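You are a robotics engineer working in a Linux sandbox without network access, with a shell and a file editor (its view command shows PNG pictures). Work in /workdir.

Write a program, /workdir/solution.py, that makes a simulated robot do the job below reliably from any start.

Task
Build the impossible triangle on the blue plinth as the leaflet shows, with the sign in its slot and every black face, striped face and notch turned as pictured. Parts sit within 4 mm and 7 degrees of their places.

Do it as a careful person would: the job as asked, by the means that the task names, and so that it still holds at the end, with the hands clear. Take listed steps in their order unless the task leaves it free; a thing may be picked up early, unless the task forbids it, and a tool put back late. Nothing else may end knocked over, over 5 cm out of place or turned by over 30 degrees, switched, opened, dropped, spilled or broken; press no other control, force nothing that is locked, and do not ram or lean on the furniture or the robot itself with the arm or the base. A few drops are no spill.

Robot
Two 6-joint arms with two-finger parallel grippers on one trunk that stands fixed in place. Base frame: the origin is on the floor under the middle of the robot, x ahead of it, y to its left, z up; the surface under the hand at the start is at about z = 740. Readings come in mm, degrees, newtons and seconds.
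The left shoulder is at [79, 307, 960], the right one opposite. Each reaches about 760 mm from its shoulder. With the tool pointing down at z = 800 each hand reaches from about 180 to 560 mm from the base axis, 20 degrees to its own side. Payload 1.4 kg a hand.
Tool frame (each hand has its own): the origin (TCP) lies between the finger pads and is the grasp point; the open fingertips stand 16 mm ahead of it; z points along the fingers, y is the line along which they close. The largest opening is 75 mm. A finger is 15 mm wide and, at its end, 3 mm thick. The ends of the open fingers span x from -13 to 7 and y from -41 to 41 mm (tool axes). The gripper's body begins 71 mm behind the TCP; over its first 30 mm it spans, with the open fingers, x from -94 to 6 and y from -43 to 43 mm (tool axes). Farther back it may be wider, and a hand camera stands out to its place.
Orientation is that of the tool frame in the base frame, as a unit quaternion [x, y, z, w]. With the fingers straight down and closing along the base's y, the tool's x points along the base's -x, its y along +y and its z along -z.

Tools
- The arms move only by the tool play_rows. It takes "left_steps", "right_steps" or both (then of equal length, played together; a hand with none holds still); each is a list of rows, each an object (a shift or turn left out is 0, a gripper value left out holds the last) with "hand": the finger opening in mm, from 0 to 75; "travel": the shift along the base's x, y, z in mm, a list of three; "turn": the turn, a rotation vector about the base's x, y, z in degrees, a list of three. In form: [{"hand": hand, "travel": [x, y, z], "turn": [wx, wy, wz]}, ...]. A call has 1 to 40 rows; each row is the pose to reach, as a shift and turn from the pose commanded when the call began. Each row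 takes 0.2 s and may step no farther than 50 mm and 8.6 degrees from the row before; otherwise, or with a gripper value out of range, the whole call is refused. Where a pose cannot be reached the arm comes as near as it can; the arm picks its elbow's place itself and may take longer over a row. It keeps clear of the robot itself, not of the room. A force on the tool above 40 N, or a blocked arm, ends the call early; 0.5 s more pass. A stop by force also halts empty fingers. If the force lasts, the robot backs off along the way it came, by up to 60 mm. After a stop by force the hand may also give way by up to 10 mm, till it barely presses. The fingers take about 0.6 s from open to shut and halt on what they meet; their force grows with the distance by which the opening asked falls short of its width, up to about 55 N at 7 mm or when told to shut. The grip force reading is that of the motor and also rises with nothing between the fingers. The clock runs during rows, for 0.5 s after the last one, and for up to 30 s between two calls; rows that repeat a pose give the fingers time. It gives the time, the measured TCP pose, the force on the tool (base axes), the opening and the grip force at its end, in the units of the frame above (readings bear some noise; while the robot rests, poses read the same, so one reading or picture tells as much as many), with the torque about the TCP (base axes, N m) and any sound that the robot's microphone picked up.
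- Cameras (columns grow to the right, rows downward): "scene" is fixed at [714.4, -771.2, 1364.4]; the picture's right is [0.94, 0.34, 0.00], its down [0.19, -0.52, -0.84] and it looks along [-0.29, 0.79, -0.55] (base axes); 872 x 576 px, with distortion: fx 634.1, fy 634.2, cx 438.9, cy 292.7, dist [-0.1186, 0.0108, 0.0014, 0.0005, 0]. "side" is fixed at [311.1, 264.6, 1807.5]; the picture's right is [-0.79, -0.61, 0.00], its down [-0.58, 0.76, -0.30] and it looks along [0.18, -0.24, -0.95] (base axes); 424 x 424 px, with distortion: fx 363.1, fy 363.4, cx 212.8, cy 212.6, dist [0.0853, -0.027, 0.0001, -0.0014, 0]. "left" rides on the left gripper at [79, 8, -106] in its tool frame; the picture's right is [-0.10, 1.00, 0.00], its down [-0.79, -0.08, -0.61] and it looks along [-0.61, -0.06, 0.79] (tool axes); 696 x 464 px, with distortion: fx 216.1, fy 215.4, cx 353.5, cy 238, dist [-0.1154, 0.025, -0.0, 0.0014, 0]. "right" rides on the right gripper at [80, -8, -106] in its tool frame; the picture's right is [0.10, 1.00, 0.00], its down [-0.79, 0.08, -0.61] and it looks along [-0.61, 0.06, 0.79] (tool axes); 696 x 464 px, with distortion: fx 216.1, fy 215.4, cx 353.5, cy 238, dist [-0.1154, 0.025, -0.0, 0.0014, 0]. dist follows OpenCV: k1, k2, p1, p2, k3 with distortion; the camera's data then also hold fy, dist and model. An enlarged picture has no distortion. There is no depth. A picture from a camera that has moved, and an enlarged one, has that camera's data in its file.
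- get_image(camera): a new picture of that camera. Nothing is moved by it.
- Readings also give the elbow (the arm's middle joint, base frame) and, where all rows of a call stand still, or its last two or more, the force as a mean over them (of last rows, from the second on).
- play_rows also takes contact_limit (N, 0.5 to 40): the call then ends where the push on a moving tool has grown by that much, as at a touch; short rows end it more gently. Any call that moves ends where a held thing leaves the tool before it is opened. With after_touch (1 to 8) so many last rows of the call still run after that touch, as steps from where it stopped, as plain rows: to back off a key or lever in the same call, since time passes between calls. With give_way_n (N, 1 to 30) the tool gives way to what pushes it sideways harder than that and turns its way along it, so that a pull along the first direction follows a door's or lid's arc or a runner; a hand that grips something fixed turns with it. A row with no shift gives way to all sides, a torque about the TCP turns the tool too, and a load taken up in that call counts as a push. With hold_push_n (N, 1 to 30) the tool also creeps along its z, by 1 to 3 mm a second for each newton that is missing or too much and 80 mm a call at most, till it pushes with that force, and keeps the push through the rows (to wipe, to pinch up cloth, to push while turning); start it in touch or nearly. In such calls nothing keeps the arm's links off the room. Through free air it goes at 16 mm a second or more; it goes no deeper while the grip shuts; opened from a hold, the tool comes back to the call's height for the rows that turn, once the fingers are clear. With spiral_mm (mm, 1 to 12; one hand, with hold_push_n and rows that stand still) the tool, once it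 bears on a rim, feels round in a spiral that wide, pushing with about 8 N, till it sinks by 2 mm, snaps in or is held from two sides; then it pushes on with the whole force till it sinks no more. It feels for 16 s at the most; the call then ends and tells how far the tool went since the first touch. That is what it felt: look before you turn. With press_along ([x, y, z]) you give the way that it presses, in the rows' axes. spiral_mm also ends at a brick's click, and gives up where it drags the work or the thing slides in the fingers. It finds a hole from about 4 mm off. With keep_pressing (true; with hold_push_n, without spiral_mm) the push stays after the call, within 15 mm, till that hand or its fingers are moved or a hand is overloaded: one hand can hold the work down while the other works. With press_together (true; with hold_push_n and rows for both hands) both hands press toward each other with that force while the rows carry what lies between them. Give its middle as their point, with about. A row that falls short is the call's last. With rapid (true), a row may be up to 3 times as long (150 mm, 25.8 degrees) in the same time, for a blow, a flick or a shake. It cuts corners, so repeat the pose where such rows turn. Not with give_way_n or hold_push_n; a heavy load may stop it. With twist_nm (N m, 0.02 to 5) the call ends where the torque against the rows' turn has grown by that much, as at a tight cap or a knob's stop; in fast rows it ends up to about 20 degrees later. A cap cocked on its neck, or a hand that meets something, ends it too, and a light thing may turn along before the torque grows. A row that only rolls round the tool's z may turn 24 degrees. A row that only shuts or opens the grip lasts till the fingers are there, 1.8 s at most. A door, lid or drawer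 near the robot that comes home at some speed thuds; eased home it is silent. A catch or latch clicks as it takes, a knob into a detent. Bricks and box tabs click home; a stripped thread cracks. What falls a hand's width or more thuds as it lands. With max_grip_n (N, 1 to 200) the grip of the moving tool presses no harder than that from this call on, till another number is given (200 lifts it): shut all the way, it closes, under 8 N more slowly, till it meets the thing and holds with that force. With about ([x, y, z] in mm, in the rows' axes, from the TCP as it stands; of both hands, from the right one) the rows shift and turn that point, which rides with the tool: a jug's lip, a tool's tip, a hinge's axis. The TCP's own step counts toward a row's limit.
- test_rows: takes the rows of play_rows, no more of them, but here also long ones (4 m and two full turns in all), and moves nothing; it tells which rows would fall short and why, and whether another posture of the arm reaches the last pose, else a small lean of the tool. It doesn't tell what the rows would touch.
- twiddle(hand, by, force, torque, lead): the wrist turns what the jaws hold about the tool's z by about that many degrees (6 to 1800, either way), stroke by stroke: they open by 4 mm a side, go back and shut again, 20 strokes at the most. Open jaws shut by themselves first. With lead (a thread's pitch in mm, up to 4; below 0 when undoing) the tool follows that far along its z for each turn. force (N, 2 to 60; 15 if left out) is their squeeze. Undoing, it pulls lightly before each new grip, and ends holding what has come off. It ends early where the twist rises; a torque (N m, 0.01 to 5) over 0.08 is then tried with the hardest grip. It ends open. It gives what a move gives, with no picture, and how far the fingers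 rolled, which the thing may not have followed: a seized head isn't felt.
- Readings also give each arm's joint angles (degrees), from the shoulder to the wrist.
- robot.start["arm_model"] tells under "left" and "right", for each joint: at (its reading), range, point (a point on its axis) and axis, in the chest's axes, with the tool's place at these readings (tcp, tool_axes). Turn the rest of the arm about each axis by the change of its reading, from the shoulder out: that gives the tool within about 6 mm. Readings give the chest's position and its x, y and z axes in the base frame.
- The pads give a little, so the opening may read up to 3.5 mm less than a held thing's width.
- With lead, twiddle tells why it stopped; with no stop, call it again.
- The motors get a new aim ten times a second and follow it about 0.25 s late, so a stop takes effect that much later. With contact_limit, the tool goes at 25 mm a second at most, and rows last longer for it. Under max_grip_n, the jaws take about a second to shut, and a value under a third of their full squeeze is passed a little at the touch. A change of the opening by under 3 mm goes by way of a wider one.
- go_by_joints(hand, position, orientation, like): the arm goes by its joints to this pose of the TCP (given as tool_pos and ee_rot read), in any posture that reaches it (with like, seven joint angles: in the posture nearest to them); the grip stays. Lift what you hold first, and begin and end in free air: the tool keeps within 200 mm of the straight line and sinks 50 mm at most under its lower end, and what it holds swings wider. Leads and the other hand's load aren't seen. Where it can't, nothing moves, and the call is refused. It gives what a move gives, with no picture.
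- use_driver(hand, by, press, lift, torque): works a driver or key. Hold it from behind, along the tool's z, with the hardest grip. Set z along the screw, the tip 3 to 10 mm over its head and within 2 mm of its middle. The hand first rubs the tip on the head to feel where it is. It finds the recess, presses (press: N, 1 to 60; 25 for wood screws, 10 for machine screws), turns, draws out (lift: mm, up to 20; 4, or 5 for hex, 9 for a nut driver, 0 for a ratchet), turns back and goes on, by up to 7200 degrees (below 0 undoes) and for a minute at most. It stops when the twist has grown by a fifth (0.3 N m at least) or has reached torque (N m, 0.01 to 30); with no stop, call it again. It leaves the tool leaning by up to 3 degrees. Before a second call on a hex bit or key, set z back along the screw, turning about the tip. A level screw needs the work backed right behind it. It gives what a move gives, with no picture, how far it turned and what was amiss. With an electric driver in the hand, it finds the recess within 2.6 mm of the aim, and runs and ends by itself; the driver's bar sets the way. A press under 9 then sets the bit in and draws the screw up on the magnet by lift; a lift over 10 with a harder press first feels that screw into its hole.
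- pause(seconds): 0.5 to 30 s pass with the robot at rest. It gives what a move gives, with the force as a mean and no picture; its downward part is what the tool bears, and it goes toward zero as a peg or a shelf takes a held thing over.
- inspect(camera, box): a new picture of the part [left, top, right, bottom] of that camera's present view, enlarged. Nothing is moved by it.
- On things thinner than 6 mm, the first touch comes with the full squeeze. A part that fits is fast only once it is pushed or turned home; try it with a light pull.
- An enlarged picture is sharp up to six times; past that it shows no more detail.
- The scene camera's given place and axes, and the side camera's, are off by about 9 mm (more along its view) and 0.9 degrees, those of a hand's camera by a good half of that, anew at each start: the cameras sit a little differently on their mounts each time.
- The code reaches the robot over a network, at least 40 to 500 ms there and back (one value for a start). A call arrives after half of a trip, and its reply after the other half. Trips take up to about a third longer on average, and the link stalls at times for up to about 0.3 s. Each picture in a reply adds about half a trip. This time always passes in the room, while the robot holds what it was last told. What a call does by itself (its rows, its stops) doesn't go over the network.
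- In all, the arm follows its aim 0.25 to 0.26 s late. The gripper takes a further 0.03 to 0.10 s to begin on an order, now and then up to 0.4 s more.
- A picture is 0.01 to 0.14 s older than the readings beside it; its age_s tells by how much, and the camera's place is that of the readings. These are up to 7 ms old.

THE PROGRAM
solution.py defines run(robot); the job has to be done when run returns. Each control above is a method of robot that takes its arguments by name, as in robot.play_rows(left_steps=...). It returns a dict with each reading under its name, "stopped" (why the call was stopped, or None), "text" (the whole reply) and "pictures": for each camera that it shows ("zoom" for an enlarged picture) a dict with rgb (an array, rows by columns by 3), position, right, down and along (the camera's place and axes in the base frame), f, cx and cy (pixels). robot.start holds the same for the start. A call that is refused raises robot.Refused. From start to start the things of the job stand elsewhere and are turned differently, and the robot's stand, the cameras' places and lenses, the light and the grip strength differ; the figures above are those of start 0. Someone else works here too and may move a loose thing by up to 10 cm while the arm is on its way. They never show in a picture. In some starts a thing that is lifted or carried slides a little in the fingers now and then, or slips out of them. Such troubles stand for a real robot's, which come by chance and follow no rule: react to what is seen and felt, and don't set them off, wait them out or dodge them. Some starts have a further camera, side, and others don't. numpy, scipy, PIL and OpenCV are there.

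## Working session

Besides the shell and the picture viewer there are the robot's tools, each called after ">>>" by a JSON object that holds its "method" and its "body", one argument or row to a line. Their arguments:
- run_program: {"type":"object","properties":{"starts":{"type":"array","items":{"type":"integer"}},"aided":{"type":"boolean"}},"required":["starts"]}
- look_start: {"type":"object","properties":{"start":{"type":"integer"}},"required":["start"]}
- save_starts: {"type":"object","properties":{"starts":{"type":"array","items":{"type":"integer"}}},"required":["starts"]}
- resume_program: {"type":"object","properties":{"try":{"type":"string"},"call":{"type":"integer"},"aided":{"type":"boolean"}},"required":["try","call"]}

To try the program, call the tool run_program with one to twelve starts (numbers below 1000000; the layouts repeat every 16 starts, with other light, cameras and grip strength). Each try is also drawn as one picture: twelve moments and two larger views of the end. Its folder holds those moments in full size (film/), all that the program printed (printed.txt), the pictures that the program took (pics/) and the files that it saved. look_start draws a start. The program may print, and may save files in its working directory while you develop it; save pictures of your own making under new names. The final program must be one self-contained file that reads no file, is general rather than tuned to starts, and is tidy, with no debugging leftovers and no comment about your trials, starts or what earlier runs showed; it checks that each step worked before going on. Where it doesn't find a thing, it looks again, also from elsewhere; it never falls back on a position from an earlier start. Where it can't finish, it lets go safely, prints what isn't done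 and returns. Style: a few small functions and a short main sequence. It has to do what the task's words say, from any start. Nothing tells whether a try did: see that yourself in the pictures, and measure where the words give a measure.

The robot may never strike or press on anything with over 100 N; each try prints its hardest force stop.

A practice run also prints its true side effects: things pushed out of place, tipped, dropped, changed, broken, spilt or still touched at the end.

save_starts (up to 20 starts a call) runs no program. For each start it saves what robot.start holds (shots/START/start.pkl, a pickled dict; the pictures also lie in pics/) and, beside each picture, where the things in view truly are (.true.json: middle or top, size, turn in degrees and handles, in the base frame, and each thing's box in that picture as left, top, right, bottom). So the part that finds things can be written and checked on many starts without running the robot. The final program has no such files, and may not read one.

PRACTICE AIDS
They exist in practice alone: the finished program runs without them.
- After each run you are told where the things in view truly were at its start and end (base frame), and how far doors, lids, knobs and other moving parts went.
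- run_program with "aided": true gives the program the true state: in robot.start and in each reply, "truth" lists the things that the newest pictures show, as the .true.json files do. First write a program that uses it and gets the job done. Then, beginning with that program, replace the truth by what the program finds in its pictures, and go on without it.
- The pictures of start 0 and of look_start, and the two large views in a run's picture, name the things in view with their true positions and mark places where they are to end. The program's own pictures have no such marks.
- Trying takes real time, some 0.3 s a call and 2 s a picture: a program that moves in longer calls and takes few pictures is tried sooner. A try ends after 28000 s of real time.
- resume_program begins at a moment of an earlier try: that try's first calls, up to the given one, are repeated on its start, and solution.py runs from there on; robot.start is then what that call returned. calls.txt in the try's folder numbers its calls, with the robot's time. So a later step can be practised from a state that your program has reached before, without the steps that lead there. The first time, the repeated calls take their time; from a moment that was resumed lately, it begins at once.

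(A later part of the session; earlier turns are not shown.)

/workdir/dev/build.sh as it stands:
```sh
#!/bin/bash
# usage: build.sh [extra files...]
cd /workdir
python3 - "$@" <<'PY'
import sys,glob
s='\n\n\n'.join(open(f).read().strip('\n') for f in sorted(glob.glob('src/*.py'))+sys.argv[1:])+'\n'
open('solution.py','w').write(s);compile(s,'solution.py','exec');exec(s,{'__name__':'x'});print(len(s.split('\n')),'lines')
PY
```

```bash
cd /workdir; dev/build.sh dev/hooks.py; cat dev/mock.py; cat dev/show.py dev/crop.py dev/sub.py; ls runs
```

```text
1057 lines
"""Kinematic stand-in for the robot: catches Python errors and checks planning."""
import sys,os,shutil;sys.path.insert(0,'/workdir/dev')
from kin import truth,start
src=open('/workdir/solution.py').read()
for s in map(int,sys.argv[1:]):
    d=f'/tmp/mock{s}';shutil.rmtree(d,ignore_errors=True);os.makedirs(d);os.chdir(d)
    G={'__name__':'x'};exec(compile(src,'solution.py','exec'),G);np=G['np'];pose=G['pose'];R=G['Rotation'];inv=G['inv']
    G['_best_fit']=lambda view,marks,own,frame,*a,**k:G['Fit'](frame,100,100)
    G['Bench'].survey=G['true_survey'];G['MOCK']=True;G['STIFFNESS']*=1e6
    class Robot:
        class Refused(Exception): pass
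        def __init__(r):
            r.start=start(s);r.start['truth']=truth(s);r.now=dict(r.start,pictures={});r.t=0
            r.T={a:pose(r.start[a+'_tool_pos'],R.from_quat(r.start[a+'_ee_rot']).as_rotvec(degrees=True)) for a in('left','right')}
            r.M={a:inv(r.T[a])@G['camera_pose'](r.start['pictures'][a]) for a in r.T};r.w={a:75 for a in r.T};r.C={a:G['Chain'](r.start,a) for a in r.T}
        def play_rows(r,**k):
            for a in r.T:
                rows=k.get(a+'_steps')
                if not rows: continue
                assert len(rows)<=40
                P=G['nudged'](r.T[a],np.array([[0]*6]+[x['travel']+x['turn'] for x in rows]));g=G['gap'](P[:-1],P[1:])
                assert np.linalg.norm(g[:,:3],axis=1).max()<50 and np.linalg.norm(g[:,3:],axis=1).max()<8.6,g
                r.T[a]=P[-1];h=rows[-1]['hand'];assert 0<=h<=75
                if h>0: r.w[a]=h
                r.t+=.2*len(rows)+.8
                r.now.update({a+'_tool_pos':P[-1][:3,3],a+'_ee_rot':R.from_matrix(P[-1][:3,:3]).as_quat(),a+'_gripper_width':h or r.w[a]-G['SPARE_OPENING'],a+'_joint angles':np.insert(r.C[a].solve(P[-1:])[0][0],2,0),'time':r.t,'stopped':None,'text':''})
            return dict(r.now)
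        def inspect(r,camera,box):
            p=dict(r.start['pictures'][camera]);r.t+=.6
            if camera in r.T: C=r.T[camera]@r.M[camera];p.update(position=C[:3,3],right=C[:3,0],down=C[:3,1],along=C[:3,2])
            return {'pictures':{'zoom':p}}
    G['run'](Robot())
import sys,pickle,glob,os
exec('\n'.join(open(f).read() for f in sorted(glob.glob('src/[1-3]0*.py'))+['dev/draw.py']))
ims=[];run=None
for a in sys.argv[1:]:
    if not a.isdigit(): run=a if os.path.isdir(a) else 'runs/'+a;continue
    p=pickle.load(open(f'{run}/d/{int(a):03d}.pic','rb'));p['rgb']=cv2.imdecode(p['rgb'],1);v=View(p,camera_pose(p));items=[];tx=f'{run[5:]} p{a}'
    if os.path.exists(f'{run}/d/{int(a):03d}.fit') and not os.environ.get('RAW'):
        o=open(f'{run}/d/{int(a):03d}.fit','rb')
        while o.peek(1):
            f=pickle.load(o);C=np.eye(4);C[:3,:3]=f['axes'].T;C[:3,3]=f['eye'];items.append(placed(f['marks'].astype(float),camera_pose(p)@inv(C)));tx+=f" {f['found']}/{f['shown']}"
    ims.append(draw(v,items,tx))
n=len(ims);sheet(ims,'view/a.png',min(n,2 if n in(2,4) else 3),1.3 if n==1 else 1 if n in(2,4) else .8)
import sys,pickle,glob,os
exec('\n'.join(open(f).read() for f in sorted(glob.glob('src/[1-3]0*.py'))+['dev/draw.py']))
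ims=[]
for a in sys.argv[1:]:
    run,n,x,y,w=a.split(',');run='runs/'+run;n,x,y,w=int(n),int(x),int(y),int(w);k=600/w
    p=pickle.load(open(f'{run}/d/{n:03d}.pic','rb'));p['rgb']=cv2.imdecode(p['rgb'],1);v=View(p,camera_pose(p))
    A=np.array([[k,0,300-k*x],[0,k,300-k*y]]);im=cv2.warpAffine((255*(p['rgb']/255)**.6).astype('u1'),A,(600,600),flags=2)
    if os.path.exists(f'{run}/d/{n:03d}.fit') and not os.environ.get('RAW'):
      o=open(f'{run}/d/{n:03d}.fit','rb')
      while o.peek(1):
        f=pickle.load(o);C=np.eye(4);C[:3,:3]=f['axes'].T;C[:3,3]=f['eye']
        for q in v.pixels(moved(camera_pose(p)@inv(C),f['marks'][:,0].astype(float)))*k+A[:,2]: cv2.circle(im,(int(q[0]*16),int(q[1]*16)),20,(0,255,0),-1,cv2.LINE_AA,4)
    ims.append(im)
ims+=[0*ims[0]]*(-len(ims)%min(3,len(ims)))
cv2.imwrite('view/a.png',np.vstack([np.hstack(ims[i:i+3]) for i in range(0,len(ims),3)])[...,::-1])
def sub(f,a,b):
    s=open(f).read();assert s.count(a)>=1,(f,a);open(f,'w').write(s.replace(a,b))
def between(f,a,b,new):
    s=open(f).read();i=s.index(a);j=s.index(b,i+1) if b else len(s);open(f,'w').write(s[:i]+new+s[j:])
002_start1
003_start4
004_start4
005_start0
006_start0
007_start0
007_start5
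008_start13
008_start2
008_start9
009_start1
009_start11
009_start15
009_start2
009_start8
009_start9
010_start1
010_start4
010_start6
010_start7
011_start6
012_start0
012_start12
012_start2
012_start6
012_start7
012_start9
013_start0
013_start12
013_start2
013_start6
013_start7
013_start9
014_start0
015_start0
015_start12
015_start2
015_start6
015_start7
015_start9
016_start7
```

>>> {"method": "run_program", "body": {
  "starts": [16,18,22,23,25,28]
}}

```text
start 16: the program ran to its end; ended at 721 s after 466 calls; force stops 0; side effects: none; picture: runs/017_start16/film.png
truly, at the start (base frame, mm): plinth middle [509.0, 24.0, 752.0], turned -131.0 degrees; plain cube middle [341.0, 303.0, 779.0], turned -113.0 degrees; socket cube middle [535.0, -272.0, 779.0], turned 18.0 degrees; plain cube middle [368.0, 367.0, 779.0], turned -23.0 degrees; plain cube middle [468.0, -294.0, 779.0], turned -72.0 degrees; plain cube middle [405.0, 275.0, 779.0], turned -23.0 degrees; plain cube middle [490.0, -360.0, 779.0], turned -72.0 degrees; plain cube middle [466.0, 249.0, 779.0], turned -113.0 degrees; socket cube middle [433.0, 339.0, 779.0], turned -113.0 degrees; notched cube middle [556.0, -339.0, 779.0], turned -72.0 degrees; title sign middle [610.0, -286.0, 768.0], turned -72.0 degrees; cube holder middle [417.0, 308.0, 752.0], turned -113.0 degrees; sign holder middle [544.0, -306.0, 752.0], turned -72.0 degrees
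truly, at the end (base frame, mm): plinth middle [504.0, 28.0, 752.0], turned -132.0 degrees; plain cube middle [531.0, 92.0, 779.0], turned -132.0 degrees; socket cube middle [411.0, 23.0, 823.0], turned 48.0 degrees; plain cube middle [498.0, 122.0, 779.0], turned -131.0 degrees; plain cube middle [469.0, 89.0, 779.0], turned 49.0 degrees; plain cube middle [564.0, 63.0, 779.0], turned -132.0 degrees; plain cube middle [597.0, 34.0, 779.0], turned 49.0 degrees; plain cube middle [440.0, 56.0, 779.0], turned 49.0 degrees; socket cube middle [411.0, 23.0, 779.0], turned -132.0 degrees; notched cube middle [411.0, 23.0, 867.0], turned -132.0 degrees; title sign middle [521.0, -51.0, 768.0], turned -131.0 degrees; cube holder middle [416.0, 308.0, 752.0], turned -113.0 degrees; sign holder middle [542.0, -306.0, 752.0], turned -72.0 degrees
Looking again: the notched cube does not sit well
ran to end, robot time 720.9 real 1073 cpu 42

start 18: the program ran to its end; ended at 687 s after 472 calls; force stops 0; side effects: none; picture: runs/017_start18/film.png
truly, at the start (base frame, mm): plinth middle [551.0, -6.0, 752.0], turned -135.0 degrees; plain cube middle [385.0, 185.0, 779.0], turned -55.0 degrees; socket cube middle [546.0, -268.0, 779.0], turned -26.0 degrees; plain cube middle [345.0, 242.0, 779.0], turned 35.0 degrees; plain cube middle [483.0, -237.0, 779.0], turned -116.0 degrees; plain cube middle [442.0, 225.0, 779.0], turned 35.0 degrees; plain cube middle [453.0, -300.0, 779.0], turned -116.0 degrees; plain cube middle [497.0, 264.0, 779.0], turned -55.0 degrees; socket cube middle [402.0, 282.0, 779.0], turned -55.0 degrees; notched cube middle [516.0, -330.0, 779.0], turned -116.0 degrees; title sign middle [591.0, -328.0, 768.0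], turned -116.0 degrees; cube holder middle [420.0, 253.0, 752.0], turned -55.0 degrees; sign holder middle [529.0, -298.0, 752.0], turned -116.0 degrees
truly, at the end (base frame, mm): plinth middle [556.0, -13.0, 752.0], turned -127.0 degrees; plain cube middle [543.0, 80.0, 779.0], turned -127.0 degrees; socket cube middle [463.0, -25.0, 779.0], turned 53.0 degrees; plain cube middle [613.0, 27.0, 779.0], turned 53.0 degrees; plain cube middle [516.0, 45.0, 779.0], turned -127.0 degrees; plain cube middle [648.0, 0.0, 779.0], turned 53.0 degrees; plain cube middle [490.0, 10.0, 779.0], turned -127.0 degrees; plain cube middle [578.0, 53.0, 779.0], turned -126.0 degrees; socket cube middle [463.0, -25.0, 823.0], turned -127.0 degrees; notched cube middle [463.0, -25.0, 867.0], turned -127.0 degrees; title sign middle [579.0, -91.0, 768.0], turned -127.0 degrees; cube holder middle [420.0, 253.0, 752.0], turned -55.0 degrees; sign holder middle [528.0, -298.0, 752.0], turned -116.0 degrees
Looking again: the left hand does not get to its place
ran to end, robot time 686.5 real 1024 cpu 37

start 22: the program ran to its end; ended at 399 s after 251 calls; force stops 0; side effects: none; picture: runs/017_start22/film.png
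truly, at the start (base frame, mm): plinth middle [522.0, -6.0, 752.0], turned -150.0 degrees; plain cube middle [402.0, 350.0, 779.0], turned -111.0 degrees; socket cube middle [503.0, -271.0, 779.0], turned 3.0 degrees; plain cube middle [427.0, 415.0, 779.0], turned -21.0 degrees; plain cube middle [434.0, -274.0, 779.0], turned -87.0 degrees; plain cube middle [467.0, 325.0, 779.0], turned -21.0 degrees; plain cube middle [437.0, -344.0, 779.0], turned -87.0 degrees; plain cube middle [530.0, 301.0, 779.0], turned -111.0 degrees; socket cube middle [492.0, 390.0, 779.0], turned -111.0 degrees; notched cube middle [507.0, -341.0, 779.0], turned -87.0 degrees; title sign middle [572.0, -303.0, 768.0], turned -87.0 degrees; cube holder middle [478.0, 358.0, 752.0], turned -111.0 degrees; sign holder middle [503.0, -306.0, 752.0], turned -87.0 degrees
truly, at the end (base frame, mm): plinth middle [440.0, 17.0, 752.0], turned -144.0 degrees; plain cube middle [454.0, 110.0, 779.0], turned -144.0 degrees; socket cube middle [348.0, 31.0, 779.0], turned 36.0 degrees; plain cube middle [532.0, 3.0, 779.0], turned -145.0 degrees; plain cube middle [433.0, -274.0, 779.0], turned -87.0 degrees; plain cube middle [506.0, 39.0, 779.0], turned -144.0 degrees; plain cube middle [436.0, -344.0, 779.0], turned -87.0 degrees; plain cube middle [529.0, 301.0, 779.0], turned -111.0 degrees; socket cube middle [492.0, 390.0, 779.0], turned -111.0 degrees; notched cube middle [506.0, -341.0, 779.0], turned -87.0 degrees; title sign middle [440.0, -64.0, 768.0], turned -144.0 degrees; cube holder middle [477.0, 358.0, 752.0], turned -111.0 degrees; sign holder middle [503.0, -306.0, 752.0], turned -87.0 degrees
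Looking again: no hand can bring a plain cube to its place
Looking again: no hand can bring a plain cube to its place
Looking again: no hand can bring a plain cube to its place
Looking again: no hand can bring a plain cube to its place
ran to end, robot time 398.5 real 585 cpu 39

start 23: the program ran to its end; ended at 372 s after 236 calls; force stops 0; side effects: none; picture: runs/017_start23/film.png
truly, at the start (base frame, mm): plinth middle [548.0, 52.0, 752.0], turned -153.0 degrees; plain cube middle [418.0, 292.0, 779.0], turned -118.0 degrees; socket cube middle [389.0, -189.0, 779.0], turned 12.0 degrees; plain cube middle [451.0, 354.0, 779.0], turned -28.0 degrees; plain cube middle [321.0, -204.0, 779.0], turned -78.0 degrees; plain cube middle [480.0, 259.0, 779.0], turned -28.0 degrees; plain cube middle [336.0, -273.0, 779.0], turned -78.0 degrees; plain cube middle [539.0, 228.0, 779.0], turned -118.0 degrees; socket cube middle [512.0, 321.0, 779.0], turned -118.0 degrees; notched cube middle [404.0, -258.0, 779.0], turned -78.0 degrees; title sign middle [462.0, -209.0, 768.0], turned -78.0 degrees; sign holder middle [394.0, -224.0, 752.0], turned -78.0 degrees; cube holder middle [494.0, 291.0, 752.0], turned -118.0 degrees
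truly, at the end (base frame, mm): plinth middle [442.0, 48.0, 752.0], turned -148.0 degrees; plain cube middle [464.0, 138.0, 779.0], turned -148.0 degrees; socket cube middle [390.0, -189.0, 779.0], turned 12.0 degrees; plain cube middle [533.0, 26.0, 779.0], turned -148.0 degrees; plain cube middle [321.0, -204.0, 779.0], turned -78.0 degrees; plain cube middle [510.0, 63.0, 779.0], turned -148.0 degrees; plain cube middle [336.0, -272.0, 779.0], turned -78.0 degrees; plain cube middle [539.0, 228.0, 779.0], turned -118.0 degrees; socket cube middle [351.0, 69.0, 779.0], turned -148.0 degrees; notched cube middle [405.0, -257.0, 779.0], turned -78.0 degrees; title sign middle [436.0, -34.0, 768.0], turned -148.0 degrees; sign holder middle [395.0, -224.0, 752.0], turned -78.0 degrees; cube holder middle [494.0, 291.0, 752.0], turned -118.0 degrees
Looking again: something is in the way of the left hand
Looking again: the holder is not where it was
Looking again: the holder is not where it was
Looking again: the holder is not where it was
ran to end, robot time 371.8 real 584 cpu 34

start 25: the program ran to its end; ended at 605 s after 408 calls; force stops 0; side effects: none; picture: runs/017_start25/film.png
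truly, at the start (base frame, mm): plinth middle [533.0, 17.0, 752.0], turned -131.0 degrees; plain cube middle [499.0, 304.0, 779.0], turned -53.0 degrees; socket cube middle [477.0, -248.0, 779.0], turned 32.0 degrees; plain cube middle [457.0, 360.0, 779.0], turned 37.0 degrees; plain cube middle [417.0, -284.0, 779.0], turned -58.0 degrees; plain cube middle [555.0, 346.0, 779.0], turned 37.0 degrees; plain cube middle [454.0, -344.0, 779.0], turned -58.0 degrees; plain cube middle [608.0, 386.0, 779.0], turned -53.0 degrees; socket cube middle [513.0, 402.0, 779.0], turned -53.0 degrees; notched cube middle [513.0, -307.0, 779.0], turned -58.0 degrees; title sign middle [552.0, -242.0, 768.0], turned -58.0 degrees; sign holder middle [493.0, -278.0, 752.0], turned -58.0 degrees; cube holder middle [532.0, 373.0, 752.0], turned -53.0 degrees
truly, at the end (base frame, mm): plinth middle [525.0, 18.0, 752.0], turned -126.0 degrees; plain cube middle [509.0, 110.0, 779.0], turned -125.0 degrees; socket cube middle [433.0, 2.0, 823.0], turned 54.0 degrees; plain cube middle [581.0, 59.0, 779.0], turned 54.0 degrees; plain cube middle [458.0, 38.0, 779.0], turned 55.0 degrees; plain cube middle [545.0, 85.0, 779.0], turned 55.0 degrees; plain cube middle [483.0, 74.0, 779.0], turned 55.0 degrees; plain cube middle [617.0, 33.0, 779.0], turned -127.0 degrees; socket cube middle [432.0, 3.0, 779.0], turned -126.0 degrees; notched cube middle [433.0, 2.0, 867.0], turned -126.0 degrees; title sign middle [550.0, -60.0, 768.0], turned 54.0 degrees; sign holder middle [493.0, -278.0, 752.0], turned -58.0 degrees; cube holder middle [531.0, 373.0, 752.0], turned -53.0 degrees
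ran to end, robot time 605.2 real 947 cpu 28

start 28: the program ran to its end; ended at 799 s after 447 calls; force stops 0; side effects: none; picture: runs/017_start28/film.png
truly, at the start (base frame, mm): plinth middle [520.0, 9.0, 752.0], turned -125.0 degrees; plain cube middle [528.0, 287.0, 779.0], turned -60.0 degrees; socket cube middle [431.0, -292.0, 779.0], turned 20.0 degrees; plain cube middle [493.0, 347.0, 779.0], turned 30.0 degrees; plain cube middle [365.0, -316.0, 779.0], turned -70.0 degrees; plain cube middle [589.0, 322.0, 779.0], turned 30.0 degrees; plain cube middle [388.0, -382.0, 779.0], turned -70.0 degrees; plain cube middle [647.0, 356.0, 779.0], turned -60.0 degrees; socket cube middle [554.0, 382.0, 779.0], turned -60.0 degrees; notched cube middle [454.0, -358.0, 779.0], turned -70.0 degrees; title sign middle [505.0, -303.0, 768.0], turned -70.0 degrees; sign holder middle [440.0, -326.0, 752.0], turned -70.0 degrees; cube holder middle [569.0, 351.0, 752.0], turned -60.0 degrees
truly, at the end (base frame, mm): plinth middle [507.0, 13.0, 752.0], turned -121.0 degrees; plain cube middle [485.0, 104.0, 779.0], turned -121.0 degrees; socket cube middle [416.0, -8.0, 779.0], turned 59.0 degrees; plain cube middle [597.0, 35.0, 779.0], turned 58.0 degrees; plain cube middle [439.0, 29.0, 779.0], turned 59.0 degrees; plain cube middle [560.0, 58.0, 779.0], turned 58.0 degrees; plain cube middle [462.0, 66.0, 779.0], turned 58.0 degrees; plain cube middle [522.0, 81.0, 779.0], turned -122.0 degrees; socket cube middle [416.0, -9.0, 823.0], turned -121.0 degrees; notched cube middle [416.0, -9.0, 867.0], turned -121.0 degrees; title sign middle [538.0, -62.0, 768.0], turned 59.0 degrees; sign holder middle [440.0, -326.0, 752.0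], turned -70.0 degrees; cube holder middle [569.0, 351.0, 752.0], turned -60.0 degrees
ran to end, robot time 798.4 real 1135 cpu 30
```

```bash
cd /workdir; for s in 16 18 22 23 25 28; do echo == $s; dev/L 017_start$s 'CAMS|LOCATED|STOCK|PRINT|any|STOPPED|SOUND'; done
```

```text
== 16
 0 c0 p0 CAMS ['left', 'right']
 8 c6 p4 any plinth [526 40 764] 300 304 0.99 [530.5 35.6 769.7 1.3 -0.5 -128.4]
 8 c6 p4 LOCATED plinth [524.6 35.0 -128.4]
 8 c8 p6 any holder [574 -264 764] 154 195 0.79 [578.9 -292.9 770.4 0.7 -0.9 -70.0]
 8 c8 p6 LOCATED holder [573.1 -293.3 -70.0]
 8 c10 p8 any holder [414 320 764] 175 200 0.88 [425.5 316.4 768.7 1.2 -0.5 -110.9]
 8 c10 p8 LOCATED holder [419.8 314.9 -110.9]
 18 c13 p10 STOCK no(35,2,0) pl(-35,-68,0) pl(35,-68,0) si(0,69,0) so(-35,2,90)
 27 c17 p12 STOCK pl(-35,-68,90) pl(35,-68,0) pl(35,2,90) pl(35,69,0) si(0,69,0) so(-35,2,0)
 635 c412 p231 PRINT Looking again: the notched cube does not sit well run add_part
 642 c415 p233 any plinth [518 80 764] 395 660 0.60 [543.8 54.8 755.4 2.0 1.6 -129.3]
 642 c415 p233 LOCATED plinth [538.6 44.7 -129.3]
 642 c417 p235 any holder [550 -216 764] 153 188 0.81 [594.7 -277.9 745.4 2.2 0.3 -70.1]
 642 c417 p235 LOCATED holder [589.4 -288.5 -70.1]
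 642 c419 p237 any holder [438 336 764] 183 203 0.90 [443.3 332.0 764.5 2.1 1.5 -111.1]
 642 c419 p237 LOCATED holder [439.4 320.9 -111.1]
 654 c422 p239 STOCK si(0,69,0)
 664 c426 p241 STOCK si(0,69,0)
 721 c466 p264 PRINT ran to end, robot time 720.9 real 1073 cpu 42
== 18
 0 c0 p0 CAMS ['left', 'right']
 7 c6 p4 any plinth [526 -8 764] 298 298 1.00 [537.1 -17.5 762.3 -0.6 0.1 -137.1]
 7 c6 p4 LOCATED plinth [539.5 -16.9 -137.1]
 7 c8 p6 any holder [478 -256 764] 158 205 0.77 [499.4 -298.5 767.5 -0.4 0.4 -118.4]
 7 c8 p6 LOCATED holder [502.0 -299.2 -118.4]
 7 c10 p8 any holder [406 264 764] 173 184 0.94 [415.0 246.9 763.1 -0.3 0.6 -56.8]
 7 c10 p8 LOCATED holder [418.4 246.9 -56.8]
 16 c13 p10 STOCK no(35,2,0) pl(-35,-68,0) pl(35,-68,0) si(0,69,0) so(-35,2,90)
 25 c17 p12 STOCK pl(-35,-68,90) pl(35,-68,0) pl(35,2,90) pl(35,69,0) si(0,69,0) so(-35,2,0)
 305 c213 p121 PRINT Looking again: the left hand does not get to its place run add_part pick take_hold steer
 312 c216 p123 any plinth [390 16 764] 360 401 0.90 [404.3 14.3 767.3 -1.1 -1.0 -132.9]
 312 c216 p123 LOCATED plinth [406.8 19.8 -132.9]
 312 c218 p125 any holder [478 -280 764] 221 290 0.76 [476.7 -309.0 772.9 -1.1 -0.8 -118.4]
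 312 c218 p125 LOCATED holder [479.1 -303.5 -118.4]
 312 c220 p127 any holder [374 248 764] 235 278 0.85 [390.7 245.9 763.1 -1.3 0.1 -57.2]
 312 c220 p127 LOCATED holder [394.2 251.8 -57.2]
 322 c223 p129 STOCK no(35,2,0) pl(-35,-68,0) pl(35,-68,0) si(0,69,0)
 331 c227 p131 STOCK pl(35,69,0) so(-35,2,0)
 686 c472 p265 PRINT ran to end, robot time 686.5 real 1024 cpu 37
== 22
 0 c0 p0 CAMS ['scene', 'left', 'right']
 7 c6 p4 any plinth [502 0 764] 283 283 1.00 [505.7 -3.9 761.2 -0.9 0.9 -150.2]
 7 c6 p4 LOCATED plinth [518.9 -11.3 -150.2]
 7 c8 p6 any holder [486 -288 764] 153 221 0.69 [483.9 -300.0 762.9 0.1 1.1 -87.9]
 7 c8 p6 LOCATED holder [494.8 -312.3 -87.9]
 7 c10 p8 any holder [462 368 764] 164 176 0.93 [464.7 361.4 765.1 -0.5 0.9 -111.5]
 7 c10 p8 LOCATED holder [477.0 355.2 -111.5]
 18 c13 p10 STOCK no(35,2,0) pl(-35,-68,0) pl(35,-68,0) si(0,69,0) so(-35,2,90)
 26 c17 p12 STOCK pl(-35,-68,90) pl(35,-68,0) pl(35,2,90) pl(35,69,0) si(0,69,0) so(-35,2,0)
 321 c209 p118 PRINT Looking again: no hand can bring a plain cube to its place run add_part choose_grasp
 328 c212 p120 any plinth [414 24 764] 465 500 0.93 [423.6 20.9 762.9 -0.9 1.1 -144.4]
 328 c212 p120 LOCATED plinth [437.7 11.4 -144.4]
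 328 c214 p122 any holder [486 -288 764] 220 284 0.77 [483.5 -300.1 762.8 0.1 1.2 -87.9]
 328 c214 p122 LOCATED holder [495.2 -312.8 -87.9]
 328 c216 p124 any holder [454 368 764] 309 327 0.94 [464.6 361.4 764.9 -0.5 0.9 -111.5]
 328 c216 p124 LOCATED holder [477.5 354.8 -111.5]
 339 c219 p126 STOCK no(35,2,0) pl(-35,-68,0) pl(35,-68,0) si(0,69,0)
 348 c223 p128 STOCK pl(35,69,0) si(0,69,0) so(-35,2,0)
 348 c223 p128 PRINT Looking again: no hand can bring a plain cube to its place run add_part choose_grasp
 354 c226 p130 any plinth [414 24 764] 465 500 0.93 [423.6 20.9 762.9 -0.9 1.1 -144.4]
 354 c226 p130 LOCATED plinth [437.7 11.4 -144.4]
 354 c228 p132 any holder [486 -288 764] 218 303 0.72 [483.5 -300.2 762.7 0.1 1.2 -87.9]
 354 c228 p132 LOCATED holder [495.2 -312.8 -87.9]
 354 c230 p134 any holder [446 368 764] 305 325 0.94 [464.6 361.4 764.9 -0.5 0.9 -111.5]
 354 c230 p134 LOCATED holder [477.6 355.2 -111.5]
 365 c233 p136 STOCK no(35,2,0) pl(-35,-68,0) pl(35,-68,0) si(0,69,0)
 374 c237 p138 STOCK pl(35,69,0) si(0,69,0) so(-35,2,0)
 374 c237 p138 PRINT Looking again: no hand can bring a plain cube to its place run add_part choose_grasp
 379 c240 p140 any plinth [414 24 764] 465 500 0.93 [423.6 20.9 762.9 -0.9 1.1 -144.4]
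 379 c240 p140 LOCATED plinth [437.7 11.4 -144.4]
 379 c242 p142 any holder [486 -288 764] 221 303 0.73 [483.5 -300.3 762.6 0.1 1.2 -87.9]
 379 c242 p142 LOCATED holder [495.3 -312.7 -87.9]
 379 c244 p144 any holder [446 368 764] 304 324 0.94 [464.6 361.4 764.9 -0.5 0.9 -111.5]
 379 c244 p144 LOCATED holder [477.6 355.0 -111.5]
 390 c247 p146 STOCK no(35,2,0) pl(-35,-68,0) pl(35,-68,0)
 398 c251 p148 STOCK pl(35,69,0) si(0,69,0) so(-35,2,0)
 398 c251 p148 PRINT Looking again: no hand can bring a plain cube to its place run add_part choose_grasp
 398 c251 p148 PRINT ran to end, robot time 398.5 real 585 cpu 39
== 23
 0 c0 p0 CAMS ['scene', 'left', 'right']
 9 c6 p4 any plinth [550 40 764] 318 318 1.00 [546.5 40.5 766.0 0.4 0.3 -153.1]
 9 c6 p4 LOCATED plinth [543.4 36.3 -153.1]
 9 c8 p6 any holder [406 -240 764] 156 166 0.94 [393.0 -236.4 765.6 0.3 -0.2 -77.7]
 9 c8 p6 LOCATED holder [388.1 -238.2 -77.7]
 9 c10 p8 any holder [502 264 764] 194 200 0.97 [493.7 276.0 770.2 0.3 -0.1 -118.0]
 9 c10 p8 LOCATED holder [490.0 275.2 -118.0]
 19 c13 p10 STOCK no(35,2,0) pl(-35,-68,0) pl(35,-68,0) si(0,69,0) so(-35,2,90)
 28 c17 p12 STOCK pl(-35,-68,90) pl(35,-68,0) pl(35,2,90) pl(35,69,0) si(0,69,0) so(-35,2,0)
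 329 c209 p118 PRINT Looking again: something is in the way of the left hand run add_part pick take_hold steer ease
 330 c212 p120 any plinth [430 32 764] 364 401 0.91 [441.1 35.0 767.0 0.4 0.1 -148.5]
 330 c212 p120 LOCATED plinth [437.6 33.2 -148.5]
 330 c214 p122 any holder [406 -232 764] 288 314 0.92 [393.7 -236.3 765.7 0.3 -0.2 -77.7]
 330 c214 p122 LOCATED holder [389.1 -237.2 -77.7]
 330 c216 p124 any holder [486 280 764] 245 264 0.93 [493.5 276.1 770.2 0.3 -0.1 -118.0]
 330 c216 p124 LOCATED holder [489.3 274.8 -118.0]
 341 c218 p125 PRINT Looking again: the holder is not where it was run survey take_stock overlook look
 346 c221 p127 any plinth [430 32 764] 364 401 0.91 [441.1 35.0 767.0 0.4 0.1 -148.5]
 346 c221 p127 LOCATED plinth [437.6 33.3 -148.5]
 346 c223 p129 any holder [406 -232 764] 288 314 0.92 [393.7 -236.3 765.7 0.3 -0.2 -77.7]
 346 c223 p129 LOCATED holder [389.1 -237.2 -77.7]
 346 c225 p131 any holder [486 280 764] 245 264 0.93 [493.5 276.1 770.2 0.3 -0.1 -118.0]
 346 c225 p131 LOCATED holder [489.3 274.9 -118.0]
 356 c227 p132 PRINT Looking again: the holder is not where it was run survey take_stock overlook look
 361 c230 p134 any plinth [430 32 764] 365 401 0.91 [441.1 35.0 767.0 0.4 0.1 -148.5]
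 361 c230 p134 LOCATED plinth [437.5 33.2 -148.5]
 361 c232 p136 any holder [406 -232 764] 288 314 0.92 [393.7 -236.3 765.7 0.3 -0.2 -77.7]
 361 c232 p136 LOCATED holder [389.0 -237.1 -77.7]
 361 c234 p138 any holder [486 280 764] 245 264 0.93 [493.4 276.2 770.1 0.3 -0.1 -118.0]
 361 c234 p138 LOCATED holder [489.3 274.9 -118.0]
 372 c236 p139 PRINT Looking again: the holder is not where it was run survey take_stock overlook look
 372 c236 p139 PRINT ran to end, robot time 371.8 real 584 cpu 34
== 25
 0 c0 p0 CAMS ['scene', 'left', 'right']
 7 c6 p4 any plinth [526 8 764] 318 318 1.00 [529.6 10.6 760.6 0.1 -0.2 -130.7]
 7 c6 p4 LOCATED plinth [526.5 11.9 -130.7]
 7 c8 p6 any holder [510 344 764] 186 213 0.87 [525.8 363.9 763.3 -0.0 -0.1 -53.0]
 7 c8 p6 LOCATED holder [523.8 365.9 -53.0]
 7 c11 p9 any holder [462 -200 764] 157 213 0.74 [489.0 -270.3 747.2 2.5 -0.2 -59.2]
 7 c11 p9 LOCATED holder [481.6 -281.2 -59.2]
 18 c14 p11 STOCK pl(-35,-68,90) pl(35,-68,0) pl(35,2,90) pl(35,69,0) so(-35,2,0)
 27 c18 p13 STOCK no(35,2,0) pl(-35,-68,0) pl(35,-68,0) si(0,69,0) so(-35,2,90)
 605 c408 p232 PRINT ran to end, robot time 605.2 real 947 cpu 28
== 28
 0 c0 p0 CAMS ['side', 'scene', 'left', 'right']
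 7 c6 p4 any plinth [486 -24 764] 263 287 0.92 [517.6 11.4 752.7 -0.5 -0.3 -124.7]
 7 c6 p4 LOCATED plinth [520.7 16.8 -124.7]
 7 c8 p6 any holder [414 -360 764] 204 223 0.91 [432.7 -332.6 761.3 -0.8 -0.1 -69.9]
 7 c8 p6 LOCATED holder [436.9 -323.5 -69.9]
 7 c10 p8 any holder [526 272 764] 170 195 0.87 [554.2 331.3 759.9 -0.7 -0.2 -59.6]
 7 c10 p8 LOCATED holder [556.4 339.8 -59.6]
 19 c13 p10 STOCK no(35,2,0) pl(-35,-68,0) pl(35,-68,0) si(0,69,0) so(-35,2,90)
 30 c17 p12 STOCK pl(-35,-68,90) pl(35,-68,0) pl(35,2,90) pl(35,69,0) so(-35,2,0)
 798 c447 p252 PRINT ran to end, robot time 798.4 real 1135 cpu 30
```

View /workdir/runs/017_start25/film.png

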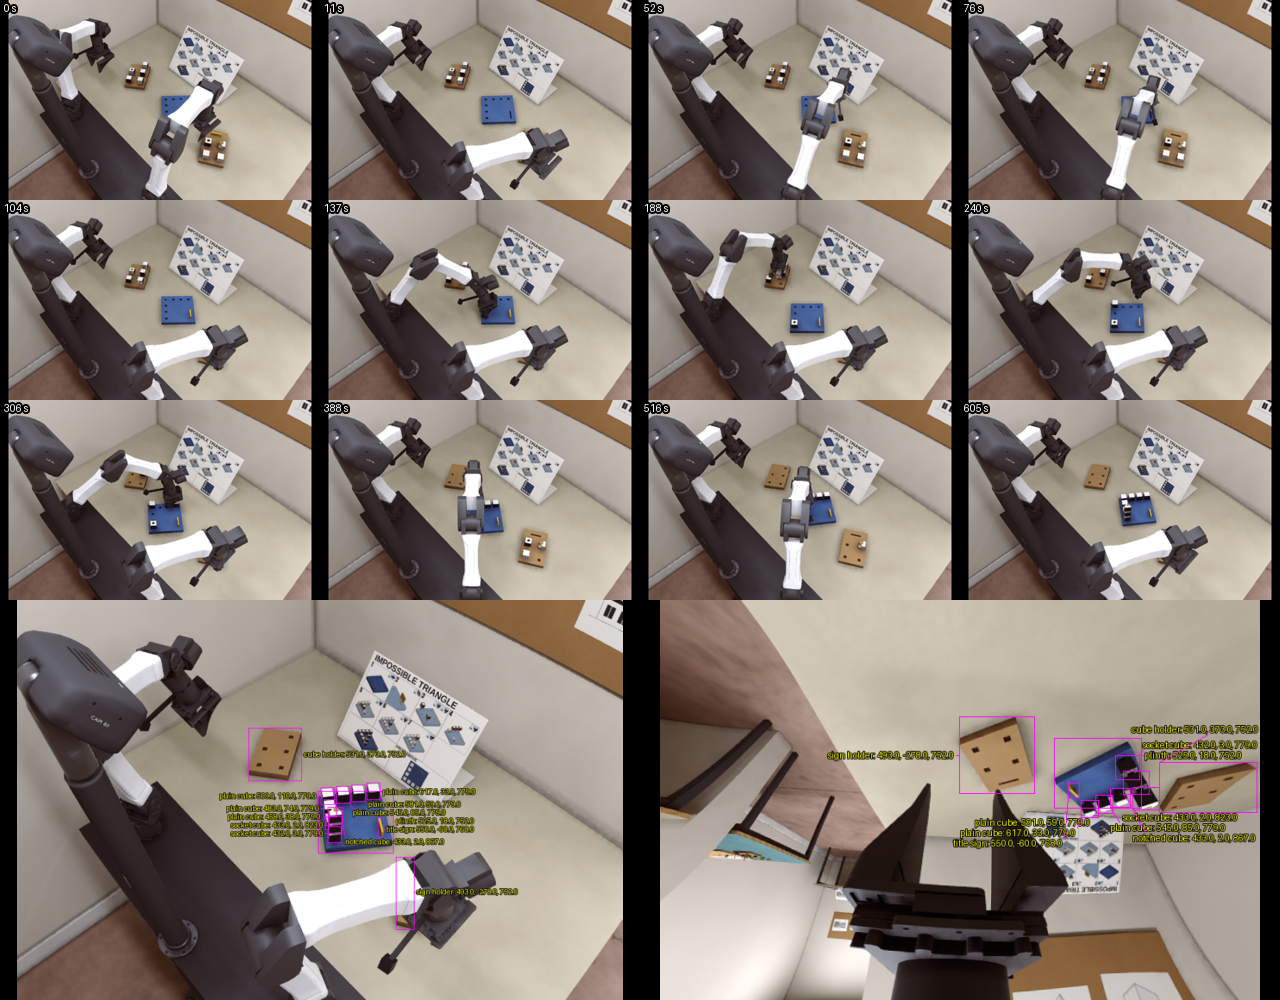

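```bash
cd /workdir; grep -n "ident" runs/017_start16/log.txt | head -48 | cut -c1-150 | awk 'NR>6&&NR<13 || NR>18&&NR<25|| NR>30&&NR<37'; echo; grep -B14 "PRINT Looking" runs/017_start16/log.txt | cut -c1-150; echo; grep -B16 "PRINT Looking" runs/017_start18/log.txt | cut -c1-150;  echo; grep -m2 -B12 "PRINT Looking" runs/017_start23/log.txt | cut -c1-150
```

```text
29:   18 c13  p10    ident 0 69 31/31 -38/38
30:   18 c13  p10    ident 35 69 -105/123 -63/75 -125/143 -83/95 -102/110 -71/71 -96/102 -51/63
31:   18 c13  p10    ident 35 2 44/128 7/81 26/148 -11/101 99/115 -16/76 -5/107 3/69
32:   18 c13  p10    ident -35 2 -6/128 42/80 14/148 62/100 -41/107 -2/66 -29/107 12/68
33:   18 c13  p10    ident 35 -68 114/128 32/128 94/148 12/148 61/115 -15/115 53/107 -21/107
34:   18 c13  p10    ident -35 -68 68/68 60/60 48/88 40/80 14/62 4/52 0/48 -1/47
43:   27 c17  p12    ident 0 69 6/28 -38/38
44:   27 c17  p12    ident 35 69 100/128 50/80 80/148 30/100 43/107 -14/66 43/107 6/68
45:   27 c17  p12    ident 35 2 16/128 64/80 -4/148 44/100 -25/107 2/66 -25/107 20/68
46:   27 c17  p12    ident -35 2 102/128 50/80 122/148 70/100 39/107 6/76 53/115 10/68
47:   27 c17  p12    ident 35 -68 114/128 66/80 94/148 46/100 45/107 4/66 45/107 6/68
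48:   27 c17  p12    ident -35 -68 14/128 100/128 -6/148 80/148 -37/107 41/115 -21/115 43/107
513:  654 c422 p239   ident 0 69 9/31 -38/38
514:  654 c422 p239   ident 35 69 -103/123 -57/75 -123/143 -77/95 -100/110 -69/71 -94/102 -45/63
515:  654 c422 p239   ident 35 2 -122/128 -80/80 -134/148 -93/105 -111/115 -76/76 -101/107 -68/68
516:  654 c422 p239   ident -35 2 -114/128 -80/80 -134/148 -100/100 -95/107 -66/66 -93/107 -68/68
517:  654 c422 p239   ident 35 -68 -128/128 -120/128 -138/148 -132/148 -115/115 -109/115 -107/107 -99/107
518:  654 c422 p239   ident -35 -68 -78/78 -63/63 -96/98 -81/83 -70/70 -52/54 -57/57 -51/51

  622 c402 p225    slide  c [-1.5 -2.1 -2.6] tilt [ 11.6   9.4   0.2] dq [-0.1  0.7  0.3  0.6 -0.6] elb 78
  624 c404 p226     fit 2614 322 534 0.60 [-1.7  1.5  0.9 -0.2 -0.0  0.2]
  624 c405 p227     fit 356 91 106 0.86 [-0.0  0.0  0.0 -0.1 -0.1 -0.1]
  624 c405 p227     meas [ 0.0 -0.0 -0.0  0.0 -0.2  0.1]
  624 c405 p227     fit 444 103 123 0.84 [-8.7 -1.7 -2.2  4.8 -6.0  0.9]
  624 c405 p227    slide  c [ 0.3  0.7 -5.0] tilt [ 9.5  9.7  0.7] dq [ 0.2  0.6  0.4  0.5 -0.7] elb 78
  631 c407 p228     fit 2614 370 488 0.76 [ 1.4 -2.5  0.1  0.1  0.1 -0.2]
  631 c408 p229     fit 356 83 101 0.82 [ 0.0  0.0 -0.1  0.2  0.1  0.1]
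  631 c408 p229     meas [-0.0  0.0  0.1 -0.1  0.2 -0.0]
  631 c408 p229     fit 444 83 106 0.78 [-1.8  1.5 -0.4 -0.6 -0.3  0.2]
  631 c408 p229    press  c [  0.1   0.3 -13.5] tilt [-0.1  0.0  0.3] dq [-0.0  0.6  0.3 -0.2 -0.2] elb 50
  635 c411 p230     fit 2792 320 531 0.60 [ 1.7  0.4 -1.1  0.3 -0.2  0.2]
  635 c412 p231     fit 356 104 107 0.97 [ 6.0  8.1  0.8 -5.4  4.4 -0.0]
  635 c412 p231 placed [-10.0  -0.5   0.8   0.0  -7.0  -0.0]
  635 c412 p231 PRINT Looking again: the notched cube does not sit well run add_part

  278 c196 p112     fit 424 107 120 0.89 [-0.0  0.0  0.0 -0.1 -0.1 -0.0]
  278 c196 p112     meas [ 0.0  0.0 -0.0 -0.0 -0.1 -0.0]
  278 c196 p112    slide  c [ 0.1  0.1 -5.3] tilt [ 7.1  7.3 -0.6] dq [ 0.3  0.6  1.4  2.9 -0.8] elb 86
  283 c198 p113     fit 1544 188 215 0.87 [-0.7  1.0  0.7 -0.5 -0.0  0.7]
  283 c199 p114     fit 424 100 112 0.89 [ 0.0 -0.0  0.0 -0.1 -0.1  0.0]
  283 c199 p114     meas [-0.1  0.0 -0.0  0.0 -0.1 -0.0]
  283 c199 p114    press  c [ -0.0  -0.4 -13.7] tilt [ 0.5 -0.5 -0.6] dq [-0.0  1.0  0.2 -0.0 -0.2] elb 68
  287 c202 p115     fit 1756 258 289 0.89 [ 0.8  0.3  0.7 -0.0 -0.1  0.1]
  287 c203 p116     fit 424 119 128 0.93 [ 0.2 -0.1  0.2 -0.3 -0.2 -0.7]
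  287 c203 p116 placed [-0.0  0.2  0.2  0.4 -0.1 -0.7]
  287 c203 p116 GRASP plain cube left merit -27.6 lean 50 w 32.0
  293 c205 p117     fit 1192 253 318 0.80 [13.0 -8.5  0.2  1.2 -0.4  0.5]
  295 c207 p118     fit 1192 228 289 0.79 [-0.6  0.2 -0.7  0.1  0.0  0.0]
  298 c209 p119     fit 1192 258 322 0.80 [ 1.9  0.9  0.9 -0.0 -0.1  0.2]
  302 c211 p120     fit 1192 219 276 0.79 [ 0.1  0.0 -0.2 -0.0  0.2 -0.0]
  305 c213 p121     fit 1192 267 326 0.82 [-0.3 -0.2 -0.1  0.0 -0.2 -0.0]
  305 c213 p121 PRINT Looking again: the left hand does not get to its place run add_part pick take_hold steer

  313 c199 p113     fit 424 102 115 0.89 [-0.0 -0.0 -0.0  0.0  0.0 -0.0]
  313 c199 p113     meas [-0.0 -0.0  0.0  0.0  0.0  0.0]
  313 c199 p113    slide  c [ 0.4 -0.0 -6.4] tilt [ 6.6  6.9 -0.8] dq [ 0.2  0.6  1.6  3.4 -0.3] elb 90
  318 c201 p114     fit 1544 162 187 0.87 [-3.6  2.1  0.4 -0.6  0.2 -0.3]
  318 c202 p115     fit 424 96 109 0.88 [-0.0  0.0  0.0 -0.0 -0.0 -0.0]
  318 c202 p115     meas [ 0.0  0.0 -0.0 -0.0 -0.0  0.0]
  318 c202 p115    press  c [ -0.2  -0.5 -13.5] tilt [-0.0 -0.9  0.2] dq [ 0.1  0.9  0.3 -0.3  0.1] elb 72
  322 c205 p116     fit 1756 264 297 0.89 [ 0.5  0.4  0.5 -0.1 -0.2 -0.1]
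  322 c206 p117     fit 424 118 128 0.92 [ 0.2  0.1  0.4 -0.3 -0.2  0.2]
  322 c206 p117 placed [-0.3  0.0  0.4  0.4  0.0  0.2]
  322 c206 p117 GRASP plain cube left merit -25.1 lean 50 w 32.0
  328 c208 p118     fit 1414 163 200 0.81 [-17.6 -10.4  -0.1   2.1   3.3   0.5]
  329 c209 p118 PRINT Looking again: something is in the way of the left hand run add_part pick take_hold steer ease
--
  330 c214 p122     fit 1414 14 351 0.04 [-0.6 -0.2  1.7 -0.7  2.4  0.1]
  330 c214 p122     fit 1414 118 280 0.42 [ 0.0 -0.2  0.4 -0.1 -0.5 -0.1]
  330 c214 p122     fit 1414 46 312 0.15 [ -1.2 -17.6 -13.8   2.2   0.4  -0.5]
  330 c214 p122  any holder [ 406 -232  764] 288 314 0.92 [ 393.7 -236.3  765.7    0.3   -0.2  -77.7]
  330 c214 p122 LOCATED holder [ 389.1 -237.2  -77.7]
  330 c216 p124     fit 946 245 264 0.93 [ 0.0 -0.1  0.1 -0.0 -0.0 -0.0]
  330 c216 p124     fit 946 74 289 0.26 [ 11.8 -32.5 -18.5   2.9  -4.0  -1.7]
  330 c216 p124     fit 946 158 287 0.55 [ 0.0 -1.8  1.8 -0.1 -0.3 -0.0]
  330 c216 p124     fit 946 77 271 0.28 [-7.3 13.5 34.6 -1.8 -2.9 -2.5]
  330 c216 p124  any holder [ 486  280  764] 245 264 0.93 [ 493.5  276.1  770.2    0.3   -0.1 -118.0]
  330 c216 p124 LOCATED holder [ 489.3  274.8 -118.0]
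  341 c218 p125     fit 1414 12 311 0.04 [  5.1 -30.6  19.1   5.3  -3.4 -17.0]
  341 c218 p125 PRINT Looking again: the holder is not where it was run survey take_stock overlook look
```

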